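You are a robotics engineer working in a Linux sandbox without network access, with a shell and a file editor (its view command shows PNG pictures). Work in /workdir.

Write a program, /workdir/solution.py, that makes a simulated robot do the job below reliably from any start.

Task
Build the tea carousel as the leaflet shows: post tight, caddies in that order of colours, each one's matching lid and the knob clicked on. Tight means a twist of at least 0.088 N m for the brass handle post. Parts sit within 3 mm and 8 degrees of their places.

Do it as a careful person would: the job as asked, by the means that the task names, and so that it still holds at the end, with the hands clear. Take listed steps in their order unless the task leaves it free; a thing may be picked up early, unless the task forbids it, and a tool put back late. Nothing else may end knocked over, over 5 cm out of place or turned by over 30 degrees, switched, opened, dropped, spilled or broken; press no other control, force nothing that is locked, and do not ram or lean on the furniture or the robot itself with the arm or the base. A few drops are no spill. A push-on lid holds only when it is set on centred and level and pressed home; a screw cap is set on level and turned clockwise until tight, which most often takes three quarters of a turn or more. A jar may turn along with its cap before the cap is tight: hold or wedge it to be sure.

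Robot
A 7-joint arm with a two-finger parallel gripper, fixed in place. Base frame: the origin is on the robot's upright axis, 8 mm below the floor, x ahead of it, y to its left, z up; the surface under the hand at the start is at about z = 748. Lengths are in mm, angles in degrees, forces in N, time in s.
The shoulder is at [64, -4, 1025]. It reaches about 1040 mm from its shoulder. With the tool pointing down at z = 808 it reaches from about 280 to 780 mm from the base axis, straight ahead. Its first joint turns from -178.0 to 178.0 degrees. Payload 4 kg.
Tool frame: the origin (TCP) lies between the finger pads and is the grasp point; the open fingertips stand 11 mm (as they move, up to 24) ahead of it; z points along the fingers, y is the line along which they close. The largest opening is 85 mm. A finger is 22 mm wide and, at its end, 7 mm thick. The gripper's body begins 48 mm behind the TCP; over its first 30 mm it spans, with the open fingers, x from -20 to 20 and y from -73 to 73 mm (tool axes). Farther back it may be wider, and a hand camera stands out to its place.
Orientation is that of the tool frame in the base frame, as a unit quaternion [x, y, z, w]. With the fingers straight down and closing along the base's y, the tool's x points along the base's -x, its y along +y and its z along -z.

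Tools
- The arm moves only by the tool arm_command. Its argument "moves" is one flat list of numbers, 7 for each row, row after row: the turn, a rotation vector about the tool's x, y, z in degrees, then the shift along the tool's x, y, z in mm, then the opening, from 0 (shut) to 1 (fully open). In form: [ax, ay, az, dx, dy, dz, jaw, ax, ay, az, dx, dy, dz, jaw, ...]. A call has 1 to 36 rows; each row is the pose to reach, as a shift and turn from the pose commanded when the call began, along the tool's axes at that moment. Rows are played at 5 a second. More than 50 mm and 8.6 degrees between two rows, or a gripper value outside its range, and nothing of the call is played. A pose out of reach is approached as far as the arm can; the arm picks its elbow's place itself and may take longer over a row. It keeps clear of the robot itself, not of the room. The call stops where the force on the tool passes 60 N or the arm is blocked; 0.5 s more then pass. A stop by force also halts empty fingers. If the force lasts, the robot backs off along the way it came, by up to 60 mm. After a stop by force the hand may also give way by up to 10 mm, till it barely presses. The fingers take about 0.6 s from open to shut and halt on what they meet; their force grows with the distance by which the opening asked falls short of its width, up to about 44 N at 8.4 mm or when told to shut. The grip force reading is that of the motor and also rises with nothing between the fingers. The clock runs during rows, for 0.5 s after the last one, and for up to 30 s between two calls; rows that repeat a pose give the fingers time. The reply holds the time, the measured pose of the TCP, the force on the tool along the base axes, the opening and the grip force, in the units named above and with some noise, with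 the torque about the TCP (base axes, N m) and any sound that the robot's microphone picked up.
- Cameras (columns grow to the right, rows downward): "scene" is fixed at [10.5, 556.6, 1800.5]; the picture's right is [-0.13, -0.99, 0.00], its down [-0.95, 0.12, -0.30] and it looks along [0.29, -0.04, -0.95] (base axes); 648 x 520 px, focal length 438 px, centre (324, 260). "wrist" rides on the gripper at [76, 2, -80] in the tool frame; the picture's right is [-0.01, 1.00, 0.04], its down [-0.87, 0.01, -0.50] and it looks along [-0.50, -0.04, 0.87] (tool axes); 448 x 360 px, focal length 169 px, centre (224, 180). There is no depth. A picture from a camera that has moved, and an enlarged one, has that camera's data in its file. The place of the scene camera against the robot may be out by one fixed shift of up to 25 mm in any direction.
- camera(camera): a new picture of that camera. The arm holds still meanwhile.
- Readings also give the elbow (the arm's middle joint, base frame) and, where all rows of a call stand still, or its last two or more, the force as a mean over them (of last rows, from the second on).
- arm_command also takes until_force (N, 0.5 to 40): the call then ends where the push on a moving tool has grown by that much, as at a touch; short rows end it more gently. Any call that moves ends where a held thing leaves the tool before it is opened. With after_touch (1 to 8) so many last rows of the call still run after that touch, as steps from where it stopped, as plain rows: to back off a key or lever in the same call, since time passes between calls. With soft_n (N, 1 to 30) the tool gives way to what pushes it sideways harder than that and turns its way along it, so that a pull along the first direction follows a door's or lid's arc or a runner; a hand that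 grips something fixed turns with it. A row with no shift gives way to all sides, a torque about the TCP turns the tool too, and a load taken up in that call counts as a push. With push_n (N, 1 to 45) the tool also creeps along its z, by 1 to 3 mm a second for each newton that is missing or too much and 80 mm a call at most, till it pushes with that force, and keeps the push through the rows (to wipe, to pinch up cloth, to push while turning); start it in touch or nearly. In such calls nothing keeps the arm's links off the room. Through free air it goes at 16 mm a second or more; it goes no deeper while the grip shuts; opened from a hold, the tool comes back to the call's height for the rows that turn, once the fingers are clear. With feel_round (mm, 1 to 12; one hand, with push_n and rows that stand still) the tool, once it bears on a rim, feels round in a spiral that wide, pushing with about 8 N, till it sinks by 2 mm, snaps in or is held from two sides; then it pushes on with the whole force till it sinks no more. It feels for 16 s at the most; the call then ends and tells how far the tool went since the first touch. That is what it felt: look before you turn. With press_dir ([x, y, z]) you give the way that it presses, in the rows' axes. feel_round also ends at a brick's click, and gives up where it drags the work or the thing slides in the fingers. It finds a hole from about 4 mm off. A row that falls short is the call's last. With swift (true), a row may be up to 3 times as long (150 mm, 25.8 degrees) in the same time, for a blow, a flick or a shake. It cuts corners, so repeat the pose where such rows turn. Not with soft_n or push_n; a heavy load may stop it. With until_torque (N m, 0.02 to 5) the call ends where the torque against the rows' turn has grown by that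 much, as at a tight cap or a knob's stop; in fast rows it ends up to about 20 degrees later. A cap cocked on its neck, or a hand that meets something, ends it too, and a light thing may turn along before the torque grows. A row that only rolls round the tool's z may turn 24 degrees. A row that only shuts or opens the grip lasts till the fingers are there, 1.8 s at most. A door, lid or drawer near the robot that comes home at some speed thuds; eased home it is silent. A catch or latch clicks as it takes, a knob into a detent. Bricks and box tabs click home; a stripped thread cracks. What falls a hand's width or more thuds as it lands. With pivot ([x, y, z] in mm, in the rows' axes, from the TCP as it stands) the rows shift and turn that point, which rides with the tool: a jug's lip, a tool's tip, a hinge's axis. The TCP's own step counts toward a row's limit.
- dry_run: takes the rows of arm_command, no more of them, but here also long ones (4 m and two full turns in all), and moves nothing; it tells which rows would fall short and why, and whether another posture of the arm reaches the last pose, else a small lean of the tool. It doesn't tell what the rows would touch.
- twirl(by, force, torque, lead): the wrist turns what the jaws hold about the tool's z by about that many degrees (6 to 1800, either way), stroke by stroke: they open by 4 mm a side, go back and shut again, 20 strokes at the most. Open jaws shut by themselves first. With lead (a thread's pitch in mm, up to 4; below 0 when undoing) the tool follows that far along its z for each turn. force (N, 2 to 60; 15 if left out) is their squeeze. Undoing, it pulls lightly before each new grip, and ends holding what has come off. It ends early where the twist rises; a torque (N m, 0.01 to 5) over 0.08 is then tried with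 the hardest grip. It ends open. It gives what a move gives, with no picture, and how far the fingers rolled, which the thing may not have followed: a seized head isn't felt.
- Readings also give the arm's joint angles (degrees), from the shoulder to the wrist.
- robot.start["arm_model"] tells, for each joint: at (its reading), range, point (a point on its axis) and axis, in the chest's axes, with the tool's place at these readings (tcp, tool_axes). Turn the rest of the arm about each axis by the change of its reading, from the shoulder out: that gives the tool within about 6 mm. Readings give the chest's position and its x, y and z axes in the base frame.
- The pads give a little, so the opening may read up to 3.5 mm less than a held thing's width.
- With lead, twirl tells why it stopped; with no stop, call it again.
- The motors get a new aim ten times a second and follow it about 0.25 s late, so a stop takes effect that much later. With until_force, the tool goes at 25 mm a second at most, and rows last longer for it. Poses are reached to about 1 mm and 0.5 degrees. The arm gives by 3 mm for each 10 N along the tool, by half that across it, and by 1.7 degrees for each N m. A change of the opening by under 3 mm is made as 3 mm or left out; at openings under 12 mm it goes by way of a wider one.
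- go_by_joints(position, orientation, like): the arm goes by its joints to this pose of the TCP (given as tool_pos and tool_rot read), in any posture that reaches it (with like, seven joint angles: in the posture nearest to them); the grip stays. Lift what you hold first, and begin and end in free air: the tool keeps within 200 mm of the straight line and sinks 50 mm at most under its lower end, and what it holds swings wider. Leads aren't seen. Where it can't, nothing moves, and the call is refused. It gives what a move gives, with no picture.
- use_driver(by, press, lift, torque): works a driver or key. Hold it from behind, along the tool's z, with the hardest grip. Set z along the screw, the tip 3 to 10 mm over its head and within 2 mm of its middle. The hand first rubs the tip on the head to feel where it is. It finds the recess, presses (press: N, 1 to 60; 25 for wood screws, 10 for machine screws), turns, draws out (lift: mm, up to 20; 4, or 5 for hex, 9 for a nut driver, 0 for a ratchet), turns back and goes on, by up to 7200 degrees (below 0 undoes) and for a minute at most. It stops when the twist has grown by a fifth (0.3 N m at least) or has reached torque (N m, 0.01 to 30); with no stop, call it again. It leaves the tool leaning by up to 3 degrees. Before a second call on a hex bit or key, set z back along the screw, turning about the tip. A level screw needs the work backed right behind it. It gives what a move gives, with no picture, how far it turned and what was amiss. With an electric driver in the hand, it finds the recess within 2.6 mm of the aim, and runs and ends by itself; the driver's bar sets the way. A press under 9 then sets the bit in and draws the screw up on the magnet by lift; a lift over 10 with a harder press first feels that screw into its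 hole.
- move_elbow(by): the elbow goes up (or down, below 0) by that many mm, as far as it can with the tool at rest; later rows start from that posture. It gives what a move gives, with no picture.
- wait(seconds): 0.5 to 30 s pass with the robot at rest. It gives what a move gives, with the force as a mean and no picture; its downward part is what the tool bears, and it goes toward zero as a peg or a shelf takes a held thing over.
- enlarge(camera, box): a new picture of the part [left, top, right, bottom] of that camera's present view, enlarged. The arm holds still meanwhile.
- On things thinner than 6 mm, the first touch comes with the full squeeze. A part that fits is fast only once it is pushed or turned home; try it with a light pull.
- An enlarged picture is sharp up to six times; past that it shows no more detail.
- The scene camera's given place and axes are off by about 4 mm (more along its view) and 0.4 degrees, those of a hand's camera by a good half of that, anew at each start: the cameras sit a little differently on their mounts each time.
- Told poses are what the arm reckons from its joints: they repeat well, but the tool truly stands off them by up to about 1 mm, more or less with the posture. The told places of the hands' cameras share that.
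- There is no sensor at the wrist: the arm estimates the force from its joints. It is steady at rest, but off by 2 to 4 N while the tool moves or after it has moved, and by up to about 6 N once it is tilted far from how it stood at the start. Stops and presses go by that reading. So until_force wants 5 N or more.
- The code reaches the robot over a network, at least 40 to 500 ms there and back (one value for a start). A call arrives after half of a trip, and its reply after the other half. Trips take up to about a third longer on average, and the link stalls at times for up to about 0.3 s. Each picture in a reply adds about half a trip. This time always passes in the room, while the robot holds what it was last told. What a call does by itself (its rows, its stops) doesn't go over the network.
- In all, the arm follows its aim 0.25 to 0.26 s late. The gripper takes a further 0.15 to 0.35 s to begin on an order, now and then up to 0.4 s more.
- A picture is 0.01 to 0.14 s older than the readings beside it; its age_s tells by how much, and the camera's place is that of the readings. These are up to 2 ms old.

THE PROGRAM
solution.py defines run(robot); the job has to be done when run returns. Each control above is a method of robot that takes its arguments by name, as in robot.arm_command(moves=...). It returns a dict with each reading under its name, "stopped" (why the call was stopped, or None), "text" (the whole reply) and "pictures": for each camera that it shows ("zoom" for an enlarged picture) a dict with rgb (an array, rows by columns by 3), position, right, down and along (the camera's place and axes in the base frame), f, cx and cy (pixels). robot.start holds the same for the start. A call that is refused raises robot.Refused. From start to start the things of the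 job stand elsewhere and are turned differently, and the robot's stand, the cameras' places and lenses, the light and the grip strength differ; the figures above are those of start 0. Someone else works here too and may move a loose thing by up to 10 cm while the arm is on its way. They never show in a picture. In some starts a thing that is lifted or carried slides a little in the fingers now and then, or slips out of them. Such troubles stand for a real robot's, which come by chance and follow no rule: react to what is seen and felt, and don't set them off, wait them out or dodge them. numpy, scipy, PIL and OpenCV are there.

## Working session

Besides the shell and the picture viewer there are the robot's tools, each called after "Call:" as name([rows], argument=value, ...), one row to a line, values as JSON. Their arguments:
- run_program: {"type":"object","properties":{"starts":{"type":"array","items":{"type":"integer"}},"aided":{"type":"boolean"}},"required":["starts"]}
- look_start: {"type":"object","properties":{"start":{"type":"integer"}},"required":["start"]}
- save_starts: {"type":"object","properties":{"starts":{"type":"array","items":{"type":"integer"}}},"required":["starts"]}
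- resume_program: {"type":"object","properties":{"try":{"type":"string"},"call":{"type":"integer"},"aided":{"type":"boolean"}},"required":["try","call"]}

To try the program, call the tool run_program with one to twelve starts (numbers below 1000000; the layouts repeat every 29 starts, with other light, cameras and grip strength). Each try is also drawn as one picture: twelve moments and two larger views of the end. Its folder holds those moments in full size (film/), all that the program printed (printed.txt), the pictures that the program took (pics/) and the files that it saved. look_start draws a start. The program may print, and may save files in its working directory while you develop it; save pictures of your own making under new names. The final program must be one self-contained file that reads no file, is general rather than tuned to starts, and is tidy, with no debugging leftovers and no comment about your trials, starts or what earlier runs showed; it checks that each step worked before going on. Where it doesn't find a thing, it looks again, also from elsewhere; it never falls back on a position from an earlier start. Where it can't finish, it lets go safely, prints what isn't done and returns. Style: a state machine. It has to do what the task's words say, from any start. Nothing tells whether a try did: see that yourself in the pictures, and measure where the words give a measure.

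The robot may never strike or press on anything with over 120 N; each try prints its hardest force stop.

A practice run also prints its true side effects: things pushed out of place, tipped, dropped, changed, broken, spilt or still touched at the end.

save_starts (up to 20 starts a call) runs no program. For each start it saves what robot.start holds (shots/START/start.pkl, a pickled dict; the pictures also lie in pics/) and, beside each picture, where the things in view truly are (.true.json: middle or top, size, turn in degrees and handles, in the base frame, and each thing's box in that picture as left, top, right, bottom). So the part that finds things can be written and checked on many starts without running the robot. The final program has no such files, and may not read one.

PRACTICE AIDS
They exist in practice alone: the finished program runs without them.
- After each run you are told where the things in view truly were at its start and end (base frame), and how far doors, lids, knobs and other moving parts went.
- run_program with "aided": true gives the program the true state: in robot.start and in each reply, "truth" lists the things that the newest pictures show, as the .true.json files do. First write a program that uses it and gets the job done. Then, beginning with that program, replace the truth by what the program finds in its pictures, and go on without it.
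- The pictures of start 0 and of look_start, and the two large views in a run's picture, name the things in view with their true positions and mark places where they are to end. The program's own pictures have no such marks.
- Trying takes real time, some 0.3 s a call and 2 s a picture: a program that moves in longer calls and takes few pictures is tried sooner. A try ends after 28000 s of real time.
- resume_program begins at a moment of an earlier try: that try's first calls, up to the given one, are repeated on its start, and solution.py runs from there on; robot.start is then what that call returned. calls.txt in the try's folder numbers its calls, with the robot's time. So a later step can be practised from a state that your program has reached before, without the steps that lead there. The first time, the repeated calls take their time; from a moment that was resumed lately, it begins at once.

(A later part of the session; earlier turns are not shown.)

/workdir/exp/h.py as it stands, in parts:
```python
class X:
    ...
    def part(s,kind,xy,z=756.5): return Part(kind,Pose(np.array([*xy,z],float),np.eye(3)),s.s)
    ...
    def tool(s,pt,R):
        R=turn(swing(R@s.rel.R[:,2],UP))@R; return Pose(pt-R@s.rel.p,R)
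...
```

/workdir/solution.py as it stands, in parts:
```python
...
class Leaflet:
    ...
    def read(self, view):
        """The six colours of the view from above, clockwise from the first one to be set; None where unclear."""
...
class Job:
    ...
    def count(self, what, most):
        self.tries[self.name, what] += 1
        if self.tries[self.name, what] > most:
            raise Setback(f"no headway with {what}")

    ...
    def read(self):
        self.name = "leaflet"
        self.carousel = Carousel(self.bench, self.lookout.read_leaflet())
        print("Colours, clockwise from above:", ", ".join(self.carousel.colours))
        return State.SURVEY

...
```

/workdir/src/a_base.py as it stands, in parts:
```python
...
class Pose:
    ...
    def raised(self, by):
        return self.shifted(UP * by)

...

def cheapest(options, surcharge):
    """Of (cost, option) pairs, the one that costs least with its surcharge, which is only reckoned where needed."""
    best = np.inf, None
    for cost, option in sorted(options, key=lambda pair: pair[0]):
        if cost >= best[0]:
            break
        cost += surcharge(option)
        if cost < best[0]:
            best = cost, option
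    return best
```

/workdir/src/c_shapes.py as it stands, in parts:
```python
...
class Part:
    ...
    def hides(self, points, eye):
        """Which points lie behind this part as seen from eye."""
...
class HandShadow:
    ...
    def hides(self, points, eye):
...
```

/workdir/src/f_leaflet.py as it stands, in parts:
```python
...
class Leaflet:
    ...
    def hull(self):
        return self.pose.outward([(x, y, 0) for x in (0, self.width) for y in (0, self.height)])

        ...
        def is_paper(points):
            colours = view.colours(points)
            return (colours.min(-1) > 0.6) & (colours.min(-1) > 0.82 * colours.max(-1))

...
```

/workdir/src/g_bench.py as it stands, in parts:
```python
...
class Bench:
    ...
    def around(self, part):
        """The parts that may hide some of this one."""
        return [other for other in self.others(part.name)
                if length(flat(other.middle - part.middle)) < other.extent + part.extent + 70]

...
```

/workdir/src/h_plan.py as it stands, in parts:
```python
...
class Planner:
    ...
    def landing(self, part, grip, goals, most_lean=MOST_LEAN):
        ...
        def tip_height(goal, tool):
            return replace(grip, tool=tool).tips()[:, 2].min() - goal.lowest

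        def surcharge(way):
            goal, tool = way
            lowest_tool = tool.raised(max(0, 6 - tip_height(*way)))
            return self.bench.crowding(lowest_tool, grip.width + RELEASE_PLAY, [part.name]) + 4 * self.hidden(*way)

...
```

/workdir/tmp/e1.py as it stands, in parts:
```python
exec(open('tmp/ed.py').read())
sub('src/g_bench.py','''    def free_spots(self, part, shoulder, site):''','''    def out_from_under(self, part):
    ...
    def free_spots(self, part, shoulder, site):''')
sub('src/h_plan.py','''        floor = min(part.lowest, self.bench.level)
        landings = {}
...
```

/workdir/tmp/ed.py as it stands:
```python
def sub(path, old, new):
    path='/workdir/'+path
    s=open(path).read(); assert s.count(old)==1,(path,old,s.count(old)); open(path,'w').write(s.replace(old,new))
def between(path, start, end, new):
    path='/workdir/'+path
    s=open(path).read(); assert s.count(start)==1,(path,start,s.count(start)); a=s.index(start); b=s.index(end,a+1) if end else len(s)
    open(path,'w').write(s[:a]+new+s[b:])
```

```bash
cd /workdir && cat src/d_zfind.py src/e_eye.py src/f_leaflet.py; cat build.py
```

```text
# ---------------------------------------------------------------- finding parts in a picture

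def tint(colours):
    """Lightness and two hues, scaled so that 1 is a usual difference between pictures of one paint."""
    return np.log(np.asarray(colours) + 0.06) @ np.array([[1.1, 6.0, 3.0], [1.4, -6.0, 3.0], [0.6, 0.0, -6.0]])


def mismatch(colours, paints):
    """How far colours are from the nearest of these paints, be it lit or shaded."""
    tints, miss = tint(colours), np.inf
    for paint, light in product(np.reshape(list(paints), (-1, 3)), LIGHTS):
        model = tint(paint * light)
        richer = unit(model * [0, 1, 1]) * (length(model[1:]) > 3)
        miss = np.minimum(miss, np.sum((tints - model) ** 2, -1) - 0.85 * np.maximum((tints - model) @ richer, 0) ** 2)
    return np.sqrt(miss)


def likeness(colours, paints):
    """How well (0 to 1) colours pass for one of these paints."""
    return np.exp(-mismatch(colours, paints) ** 2 / 4.0)


def grid(middle, reach, step):
    """Level places round middle, as rows (y) by columns (x)."""
    x, y = np.meshgrid(*[np.arange(-reach, reach + step / 2, step)] * 2)
    return middle + np.dstack([x, y, np.zeros_like(x)])


def silhouettes(view, things, places):
    """Which places of a grid lie within the outlines of these things, as the view shows them."""
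    mask = np.zeros(places.shape[:2], np.uint8)
    corner, step = places[0, 0], places[0, 1, 0] - places[0, 0, 0]
    for thing in things:
        cells = (view.ground(view.project(thing.hull()), corner[2]) - corner)[:, :2] / step
        if np.abs(cells).max() < 5000:
            cv2.fillConvexPoly(mask, cv2.convexHull(np.round(cells).astype(np.int32)), 1)
    return mask > 0


def postures(part, tilts):
    """The part at the origin in each way that it may rest at these tilts."""
    if part.kind == "turntable":
        return [part.at(Pose(np.zeros(3), turn(UP * yaw))) for yaw in np.arange(0.0, 60.0, 5.0)]
    counts = [max(1, round((60 if part.kind == "post" else 30) * np.sin(np.radians(tilt)))) for tilt in tilts]
    return [part.resting(turn(hinge * tilt) @ UP, np.zeros(3))
            for tilt, count in zip(tilts, counts) for hinge in compass(np.arange(count) * 360.0 / count)]


def overlap(a, b):
    """Whether two loose parts could not both be where they are said to be."""
    for one, other in ((a, b), (b, a)):
        x, y, z = one.pose.inward(other.middle + 0.6 * (other.hull() - other.middle)).T
        if np.any((np.hypot(x, y) < one.radius) & (z > -4) & (z < one.height + 4)):
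            return True
    return False


def painted(part, view, others=()):
    """The part with the colour that it shows best, and how well (0 to 1); no colour where too little of it shows."""
    colours, paints = view.colours(part.skin(view, others)), paints_of(part.kind)
    if len(colours) < 14:
        return replace(part, colour=""), 0.5 if part.kind == "caddy" else 0.0
    shade = np.median(colours, 0)
    colour = min(paints, key=lambda name: mismatch(shade, [paints[name]]))
    return replace(part, colour=colour, shade=tuple(shade)), float(likeness(colours, [paints[colour]]).mean())


def paints_of(kind):
    if kind == "caddy":
        return {colour: (PAINTS[colour], SIDE_PAINTS[colour]) for colour in PAINTS}
    return PAINTS if kind == "lid" else {"": MATERIALS[kind]}


class Search:
    """Tries a part at many places of the bench and tells where the picture's edges and colours agree with it."""

    STEP = 2.0

    def __init__(self, view, middle, reach, screens=()):
        self.view, self.level, self.range = view, middle[2], length(view.pose.p - middle)
        dx, dy = (cv2.Sobel(view.tones, cv2.CV_32F, *order) / 8 for order in ((1, 0), (0, 1)))
        strokes = np.dstack([np.sum(dx * dx - dy * dy, 2), np.sum(2 * dx * dy, 2)])
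        rise = np.sqrt(np.linalg.norm(strokes, axis=2)) + 1e-6
        sharp = np.maximum(rise - cv2.GaussianBlur(rise, (0, 0), 2.0) - 0.3 * view.grain, 0)
        strokes *= (sharp / (sharp + view.grain) / rise ** 2)[..., None]
        blur = max(1.0, 1.2 / view.pixel_size(middle))
        self.strokes = cv2.GaussianBlur(strokes, (0, 0), blur) * (blur + 0.3)
        self.places = grid(middle, reach, self.STEP)
        self.open = view.covers(self.places) & (np.linalg.norm(self.places - middle, axis=2) < reach)
        self.open &= ~silhouettes(view, screens, self.places + UP * 15)

    def merit(self, model, wanted):
        """How well the picture's edges follow the model's at each wanted place."""
        merit = np.zeros(wanted.shape)
        side = int(np.clip(3 * self.range / min(model.height, 60), 25, 150) / self.STEP)
        for row, column in product(range(0, len(wanted), side), repeat=2):
            patch = np.s_[row:row + side, column:column + side]
            places = self.places[patch][wanted[patch]]
            if len(places):
                there = model.at(model.pose.shifted(places.mean(0)))
                points, tangents = there.outline(self.view, spacing=max(4.0, model.extent / 6))
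                nx, ny = self.view.normals(points, tangents).T
                found = sample(self.strokes, self.view.project(points + (places - places.mean(0))[:, None]))
                along = found[..., 0] @ (nx * nx - ny * ny) + found[..., 1] @ (2 * nx * ny)
                merit[patch][wanted[patch]] = along / (len(points) + 15)
        return merit

    def coloured(self, model, like):
        """For each place, the share of the model's footprint that has the wanted colour."""
        half = int(model.extent / self.STEP) + 1
        footprint = np.zeros((2 * half + 1, 2 * half + 1), np.float32)
        cv2.fillConvexPoly(footprint, cv2.convexHull((0.85 * model.hull()[:, :2] / self.STEP + half + 0.5).astype(np.int32)), 1)
        return cv2.filter2D(like, -1, footprint / footprint.sum())

    def guesses(self, models, paints, known=()):
        """Rough poses in which these models (one part at one tilt) may be seen in one of these named paints."""
        first = models[0]
        tops = self.places + UP * 1.5 * first.middle[2]
        wanted = self.open & ~silhouettes(self.view, known, tops)
        if first.kind == "caddy" and first.tilt < 30:
            shares = [np.full(wanted.shape, 0.6)] * len(models)
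        else:
            like = likeness(self.view.colours(tops), paints.values()) * wanted
            shares = [self.coloured(model, like) for model in models]
        if first.kind == "turntable":
            rim = self.merit(replace(first, kind="plate"), wanted & (shares[0] > 0.3))
            wanted = rim > 0.7 * rim.max()
        merits = np.array([self.merit(model, wanted & (share > 0.22)) * np.minimum(share + 0.4, 1.0)
                           for model, share in zip(models, shares)], np.float32)
        best = merits.max(0)
        peaks = np.argwhere((best > 0.08) & (best == ndimage.maximum_filter(best, int(first.extent / self.STEP))))
        found = []
        for row, column in sorted(peaks, key=lambda peak: -best[tuple(peak)])[:60]:
            model = models[merits[:, row, column].argmax()]
            part = model.at(model.pose.shifted(self.places[row, column]))
            if not any(overlap(part, other) for other in known):
                part, match = painted(part, self.view, known)
                shown = self.view.shows(part.hull()[::5], known).mean()
                unwanted = part.colour not in ("", *paints)
                part.quality = float(best[row, column] * (match / (1 + unwanted) + 0.3) * (shown + 0.2))
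                found.append(part)
        return sorted(found, key=lambda part: -part.quality)

class HandCamera:
    """Close pictures from the wrist camera, with its measured mounting error taken out."""

    def __init__(self, arm):
        self.arm = arm
        self.plain = View.of(arm.robot.camera(camera="wrist")["pictures"]["wrist"])
        self.told = Pose(arm.pose.inward(self.plain.pose.p), arm.pose.R.T @ self.plain.pose.R)
        self.error = np.zeros(6)
        self.white = None

    def place(self, tool, error=None):
        error = self.error if error is None else error
        return Pose(tool.outward(self.told.p + error[:3]), tool.R @ turn(error[3:]) @ self.told.R)

    def foresee(self, tool, opening):
        """What the camera would cover from this pose of the tool (a view with no new picture)."""
        view = copy(self.plain)
        view.pose, view.blinds = self.place(tool), (HandShadow(tool, opening, 1.5),)
        return view

    def picture(self, points, margin):
        """A picture enlarged round these points."""
        whole = self.foresee(self.arm.pose, self.arm.width)
        around = np.reshape(points, (-1, 1, 3)) + margin * np.vstack([np.eye(3), -np.eye(3)]) @ whole.pose.R.T
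        box = whole.box_round(around.reshape(-1, 3))
        view = View.of(self.arm.robot.enlarge(camera="wrist", box=box)["pictures"]["zoom"], self.white)
        view.pose, view.blinds = whole.pose, whole.blinds
        return view

    def calibrate(self, shots):
        """Finds the mounting error and the kit's size from (tool pose, view, fitted part) of one level part at rest.

        Gives the part, and how far the views still disagree.
        """
        matches = []
        for tool, view, part in shots:
            trace = Trace(part, view, (), 1.0, part.middle)
            offsets, weights = trace.pairs(np.zeros(6), 0.2)
            level = (trace.points - part.pose.p) @ turn(swing(part.axis, UP)).T / part.size
            matches.append((tool, copy(view), level, trace.pixels + trace.normals * offsets[:, None], trace.normals,
                            np.sqrt(weights / max(weights.sum(), 1.0)) * trace.pixel))

        def misses(x):
            found = []
            for tool, view, level, pixels, normals, weights in matches:
                view.pose = self.place(tool, x[:6])
                points = x[6:9] + level @ turn([*x[10:], 0]).T * x[9]
                found.append(np.sum((view.project(points) - pixels) * normals, 1) * weights)
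            return np.concatenate(found)

        def with_prior(x):
            return np.concatenate([misses(x) / 0.06, x[:3] / 3.0, x[3:6] / 0.6, [(x[9] - 1) / 0.1], x[10:] / 0.1])

        part = shots[-1][2]
        x = least_squares(with_prior, [*self.error, *part.pose.p, part.size, 0, 0], x_scale="jac").x
        self.error = x[:6]
        return replace(part, pose=Pose(x[6:9], np.eye(3)), size=float(x[9])), length(misses(x)) / np.sqrt(len(shots))



# ---------------------------------------------------------------- the leaflet and other things on the bench

INKS = {"red": (0.64, 0.18, 0.18), "yellow": (0.85, 0.68, 0.17), "green": (0.20, 0.46, 0.27),
        "blue": (0.18, 0.31, 0.58), "white": (0.86, 0.85, 0.81), "black": (0.17, 0.17, 0.18),
        "wood": (0.29, 0.19, 0.15)}
DOT_CIRCLE = 23.5


@dataclass
class Leaflet:
    """The sheet on its stand. Its frame: x along the lower edge to the reader's right, y up the sheet."""
    pose: Pose
    width: float
    name = "leaflet"

    @property
    def height(self):
        return 0.72 * self.width

    def hull(self):
        return self.pose.outward([(x, y, 0) for x in (0, self.width) for y in (0, self.height)])

    def distance(self, points):
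        own = self.pose.inward(points)
        outside = np.maximum([0, -20, -150] - own, own - [self.width, self.height, 0])
        return np.linalg.norm(np.maximum(outside, 0), axis=-1) + np.minimum(outside.max(-1), 0)

    @classmethod
    def find(cls, view, middle, bearing):
        """Looks beyond middle, a place on the bench top, for the sheet's lower edge, and then for its slope."""
        def is_paper(points):
            colours = view.colours(points)
            return (colours.min(-1) > 0.6) & (colours.min(-1) > 0.82 * colours.max(-1))

        places = grid(middle, 560, 1.5)
        paper = cv2.morphologyEx(np.uint8(is_paper(places) & view.covers(places)), cv2.MORPH_CLOSE, np.ones((5, 5)))
        rims = [c[:, 0] for c in cv2.findContours(paper, cv2.RETR_EXTERNAL, cv2.CHAIN_APPROX_NONE)[0]
                if cv2.contourArea(c) > 12000]
        if not rims:
            return None
        rim = places[tuple(np.vstack(rims).T[::-1])]
        rim = rim[view.covers(rim, 12)] - middle
        lines = []
        for away in compass(bearing + np.arange(-75, 75, 0.5)):
            facing = rim[~is_paper(middle + rim - 5 * away) & (np.linalg.norm(rim, axis=1) < 400)]
            votes = np.convolve(np.histogram(facing @ away, np.arange(70, 380))[0], np.ones(3), "same")
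            lines.append((votes.max(), 70.5 + votes.argmax(), away))
        votes, offset, away = max(lines, key=lambda line: line[0])
        right = np.cross(away, UP)
        along = np.arange(-500.0, 500.0)
        strip = middle + away * (offset + 4) + along[:, None] * right
        runs, _ = ndimage.label(ndimage.binary_closing(ndimage.binary_opening(is_paper(strip), np.ones(9)), np.ones(70)))
        if votes < 80 or not runs.any():
            return None
        start, end = along[runs == np.bincount(runs)[1:].argmax() + 1][[0, -1]]

        def sloped(angle):
            rising = turn(right * angle) @ away
            axes = np.column_stack([right, rising, np.cross(right, rising)])
            return cls(Pose(middle + away * offset + right * start, axes), end - start)

        def side_contrast(sheet):
            sides = [(4, 1), (-4, -1), (sheet.width - 4, 1), (sheet.width + 4, -1)]
            return sum(sign * is_paper(sheet.pose.outward([(x, y, 0) for y in range(10, 220, 3)])).sum()
                       for x, sign in sides)

        slopes = np.arange(40.0, 90.0)
        contrast = ndimage.gaussian_filter1d([float(side_contrast(sloped(angle))) for angle in slopes], 2.0)
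        return sloped(slopes[contrast.argmax()])

    def read(self, view):
        """The six colours of the view from above, clockwise from the first one to be set; None where unclear."""
        x, y = np.meshgrid(np.arange(0.0, self.width), np.arange(0.0, self.height))
        points = self.pose.outward(np.dstack([x, y, np.zeros_like(x)]))
        colours, covered = view.colours(points), view.covers(points)
        if covered.sum() < 5000:
            return None
        colours /= np.percentile(colours[covered], 70, axis=0)
        inks = np.dstack([likeness(colours, [ink]) * covered for ink in INKS.values()]) ** 0.5
        inks = cv2.blur(inks * (inks == inks.max(2, keepdims=True)), (9, 9))
        offsets = np.round(DOT_CIRCLE * compass(120.0 - 60.0 * np.arange(6))[:, :2]).astype(int)
        dots = np.array([np.roll(inks[..., :6], -offset, (1, 0)) for offset in offsets])
        merit = dots.max(0).sum(2) + dots.max(3).sum(0) + 3 * inks[..., 6]
        row, column = np.unravel_index(merit.argmax(), merit.shape)
        matches = dots[:, row, column]
        places, paints = linear_sum_assignment(-matches)
        if np.sort(matches[places, paints])[1] < 0.3:
            return None
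        return [list(INKS)[paint] for paint in paints]


class Clutter:
    """Whatever else stands out from the wood in a view: taken as blocks, the larger the taller."""
    name = "clutter"
    STEP = 2.0

    def __init__(self, view, middle, explained):
        places = grid(middle, 620, self.STEP)
        self.corner = places[0, 0]
        hue, saturation, value = cv2.split(cv2.cvtColor(np.float32(view.colours(places)), cv2.COLOR_RGB2HSV))
        pale, dyed = (saturation < 0.14) & (value > 0.5), (saturation > 0.35) & (hue > 90) & (hue < 330) & (value > 0.2)
        known = ndimage.binary_dilation(silhouettes(view, explained, places), iterations=3)
        mask = ndimage.binary_opening((pale | dyed) & view.covers(places) & ~known, np.ones((2, 2)))
        blobs, _ = ndimage.label(ndimage.binary_fill_holes(ndimage.binary_closing(mask, iterations=2)))
        areas = np.bincount(blobs.ravel()) * self.STEP ** 2
        areas[0] = 0
        self.layers = [(ndimage.distance_transform_edt(areas[blobs] < least).astype(np.float32) * self.STEP, top)
                       for least, top in ((150, 25.0), (3000, 55.0)) if areas.max() >= least]

    def distance(self, points):
        own = points - self.corner
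        gaps = [np.hypot(sample(plan, own[..., :2] / self.STEP), np.maximum(own[..., 2] - top, 0))
                for plan, top in self.layers]
        return reduce(np.minimum, gaps, np.full(own.shape[:-1], 500.0))

import sys,glob
parts=[open(f).read() for f in sorted(glob.glob('/workdir/src/*.py'))]
if len(sys.argv)>1:
    parts+= [open('/workdir/exp/dev.py').read()]+[open(f).read() for f in sys.argv[1:]]
open('/workdir/solution.py','w').write(''.join(parts).rstrip()+'\n')
```

```bash
cd /workdir && cat > build.py <<'EOF'
import sys,glob,re
parts=[open(f).read().strip('\n') for f in sorted(glob.glob('/workdir/src/*.py'))]
if len(sys.argv)>1:
    parts+= [open('/workdir/exp/dev.py').read()]+[open(f).read() for f in sys.argv[1:]]
open('/workdir/solution.py','w').write('\n\n\n'.join(parts).rstrip()+'\n')
EOF
cat > tmp/lint.py <<'EOF'
import ast,re,collections
s=open('/workdir/solution.py').read(); L=s.split('\n'); t=ast.parse(s)
for i,l in enumerate(L,1):
    if len(l)>120: print('long',i,l)
    if l!=l.rstrip(): print('trail',i)
for m in re.finditer(r'\n\n\n\n',s): print('blank',s[:m.start()].count('\n')+1)
for m in re.finditer(r'[^\n]\n\n# -----',s): print('blank1',s[:m.start()].count('\n')+1)
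uses=collections.Counter(); defs=[]
for n in ast.walk(t):
    if isinstance(n,ast.Name) and isinstance(n.ctx,ast.Load): uses[n.id]+=1
    if isinstance(n,ast.Attribute):
        if isinstance(n.ctx,ast.Load): uses[n.attr]+=1
        else: defs.append((n.attr,n.lineno))
    if isinstance(n,(ast.FunctionDef,ast.ClassDef)): defs.append((n.name,n.lineno))
    if isinstance(n,(ast.Import,ast.ImportFrom)): defs+=[(a.asname or a.name,n.lineno) for a in n.names]
for n in t.body:
    if isinstance(n,ast.Assign): defs+=[(x.id,n.lineno) for x in ast.walk(n) if isinstance(x,ast.Name) and isinstance(x.ctx,ast.Store)]
states={x.lower() for x in re.findall(r'(\w+) = auto',s)}
for d,l in defs:
    if not uses[d] and not d.startswith('__') and d not in states: print('unused',d,l)
import builtins
glob={d for d,_ in defs}|set(dir(builtins))
for f in ast.walk(t):
    if isinstance(f,ast.FunctionDef):
        st={x.id for x in ast.walk(f) if isinstance(x,ast.Name) and isinstance(x.ctx,ast.Store)}|{a.arg for a in ast.walk(f) if isinstance(a,ast.arg)}
        ld={x.id for x in ast.walk(f) if isinstance(x,ast.Name) and isinstance(x.ctx,ast.Load)}
        u=st-ld-{'_','self','cls'}
        if u: print('unused local',f.name,u)
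def top(n):
    for x in n.body:
        if isinstance(x,ast.FunctionDef): yield x
        elif isinstance(x,ast.ClassDef): yield from top(x)
for f in top(t):
    st={x.id for x in ast.walk(f) if isinstance(x,ast.Name) and isinstance(x.ctx,ast.Store)}|{a.arg for a in ast.walk(f) if isinstance(a,ast.arg)}
    u={x.id for x in ast.walk(f) if isinstance(x,ast.Name) and isinstance(x.ctx,ast.Load)}-st-glob
    if u: print('undefined',f.name,u)
print(len(L),'lines')
EOF
python3 build.py && python3 tmp/lint.py
```

```text
long 807         cv2.fillConvexPoly(footprint, cv2.convexHull((0.85 * model.hull()[:, :2] / self.STEP + half + 0.5).astype(np.int32)), 1)
long 950         runs, _ = ndimage.label(ndimage.binary_closing(ndimage.binary_opening(is_paper(strip), np.ones(9)), np.ones(70)))
long 1320         return sum(other.hides(hull, eye).mean() for other in self.bench.around(part) if other.top[2] > part.top[2] + 20)
blank 122
unused local surcharge {'goal'}
undefined run {'setback'}
2311 lines
```

```bash
cd /workdir && cat > tmp/e2.py <<'EOF'
exec(open('tmp/ed.py').read())
sub('src/d_zfind.py','''        cv2.fillConvexPoly(footprint, cv2.convexHull((0.85 * model.hull()[:, :2] / self.STEP + half + 0.5).astype(np.int32)), 1)
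''','''        cells = (0.85 * model.hull()[:, :2] / self.STEP + half + 0.5).astype(np.int32)
        cv2.fillConvexPoly(footprint, cv2.convexHull(cells), 1)
''')
sub('src/f_leaflet.py','''        runs, _ = ndimage.label(ndimage.binary_closing(ndimage.binary_opening(is_paper(strip), np.ones(9)), np.ones(70)))
''','''        unbroken = ndimage.binary_closing(ndimage.binary_opening(is_paper(strip), np.ones(9)), np.ones(70))
        runs, _ = ndimage.label(unbroken)
''')
sub('src/h_plan.py','''        return sum(other.hides(hull, eye).mean() for other in self.bench.around(part) if other.top[2] > part.top[2] + 20)
''','''        taller = [other for other in self.bench.around(part) if other.top[2] > part.top[2] + 20]
        return sum(other.hides(hull, eye).mean() for other in taller)
''')
sub('src/h_plan.py','''            goal, tool = way
            lowest_tool = tool.raised(max(0, 6 - tip_height(*way)))
''','''            lowest_tool = way[1].raised(max(0, 6 - tip_height(*way)))
''')
sub('src/a_base.py','''lean



def cheapest''','''lean


def cheapest''')
EOF
python3 tmp/e2.py; python3 build.py && python3 tmp/lint.py; cat tmp/mkres.py | head -40; export OMP_NUM_THREADS=1; (timeout 500 python3 tmp/mock.py 13 > tmp/m13.txt 2>&1 &) ; timeout 500 python3 tmp/mock.py 15 2>&1 | tail -8 | cut -c1-400; sleep 5; tail -8 tmp/m13.txt | cut -c1-400
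```

```text
undefined run {'setback'}
2312 lines
# usage: mkres.py run_start call [extra exp files]  -> dev solution that restores the job's state
import sys,pickle,re,subprocess,numpy as np
d='/workdir/runs/'+sys.argv[1]; n=int(sys.argv[2]); r=[x for x in pickle.load(open(d+'/dump.pkl','rb')) if x['n']<=n][-1]
name=[l for l in open(d+'/log.txt') if l.startswith('# STATE') and int(l.split(' n ')[1].split()[0])<=n][-1]; name=' '.join(name.split(' n ')[0].split()[3:])
cols=re.search('above: (.*)',open(d+'/printed.txt').read()).group(1).split(', ')
S=dict(error=r['error'].tolist(),white=r['white'].tolist(),level=r['level'],name=name,cols=cols,bench=[(k,p.tolist(),R.tolist(),float(s),c) for k,p,R,s,c,q in r['bench']+[r['res'] or r['guess']]])
open('/workdir/exp/state.py','w').write('\nSAVED='+repr(S)+'''
def restore(J):
    S=SAVED; B=J.bench; L=J.lookout; J.eye.error=np.array(S['error']); J.eye.white=np.array(S['white']); B.level=S['level']
    for k,p,R,s,c in S['bench']: q=Part(k,Pose(np.array(p),np.array(R)),s,c); B.add(q); B.note_board(q)
    C=J.carousel=Carousel(B,S['cols']); J.name=S['name']; J.done=C.steps[:C.steps.index(J.name)]; B.mounted+=J.done
    f=B.parts['foot']; L.middle,L.size,J.site=f.pose.p,f.size,f.pose.p
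    B.note_board(f.at(f.pose.shifted(compass(J.arm.bearing(f.pose.p)+80)*190)))
    L.overview(); a=C.anchor
    seen=max((try_fit(a.at(a.pose.shifted([x,y,0])),L.scene,(),(8,8,20),.3) for x,y in product((-15,0,15),repeat=2)),key=evidence); seen=try_fit(seen,L.scene,(),(3,3,12),.3)
    L.scene_error=a.pose.p-seen.pose.p; L.scene.pose=L.scene.pose.shifted(L.scene_error); print(L.read_leaflet(),L.scene_error)
    L.find_missing(False); return PREPARE(J)
Job.measure=restore
_li=Lookout.__init__
def _init(s,hand,eye): hand.arm.robot.start['pictures']=hand.arm.robot.camera(camera='scene')['pictures']; _li(s,hand,eye)
Lookout.__init__=_init
def PREPARE(J): return State.CHOOSE
def DEV_STOP(J,st): return SAVED['name'] in J.done or sum(v for k,v in J.tries.items() if isinstance(k,str))>=5
''')
subprocess.run(['python3','build.py','exp/full.py','exp/state.py',*sys.argv[3:]]); print(name)

== 15 POS95 1.1 aside, redCAD 1.0 aside, FOO 1.6 l8 aside, BEA 4.5/2.8/4.5 l8, TUR 3.3 l23, POS95 inf/4.1/1.2/1.1/4.1 l43 7s aside, POS 1.2, The post took a twist of 0.30 N m.
KNO 2.3 l7, redCAD 1.8, T 40, yelCAD 1.8, T 60, bluCAD 1.8, T 60, blaCAD5 1.8 l5, T 60, whiCAD 2.7 l8, T 60, greCAD21 3.8 l7, T 60, redLID 3.3, T 60, yelLID 3.5, T 60, bluLID 3.5, T 60, blaLID17 4.6/2.6/3.5, T 60, whiLID 3.9 l7, T 60, greLID 5.6/2.5/4.9 l23, The carousel is built.
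sim 1159 cpu 81 bad 0 0
  File "/workdir/tmp/mock.py", line 60, in <module>
    T,foot,v,known=setup(i); r=Robot(i); J=r.job=Job(r); t0=time.time()
                   ~~~~~^^^
  File "<string>", line 44, in setup
  File "<string>", line 30, in cached
  File "<string>", line 10, in __init__
  File "<string>", line 8, in load_run
IndexError: list index out of range
```

```bash
cd /workdir && python3 build.py exp/full.py && python3 -c "import ast;ast.parse(open('solution.py').read())"
```

```text
(no output)
```

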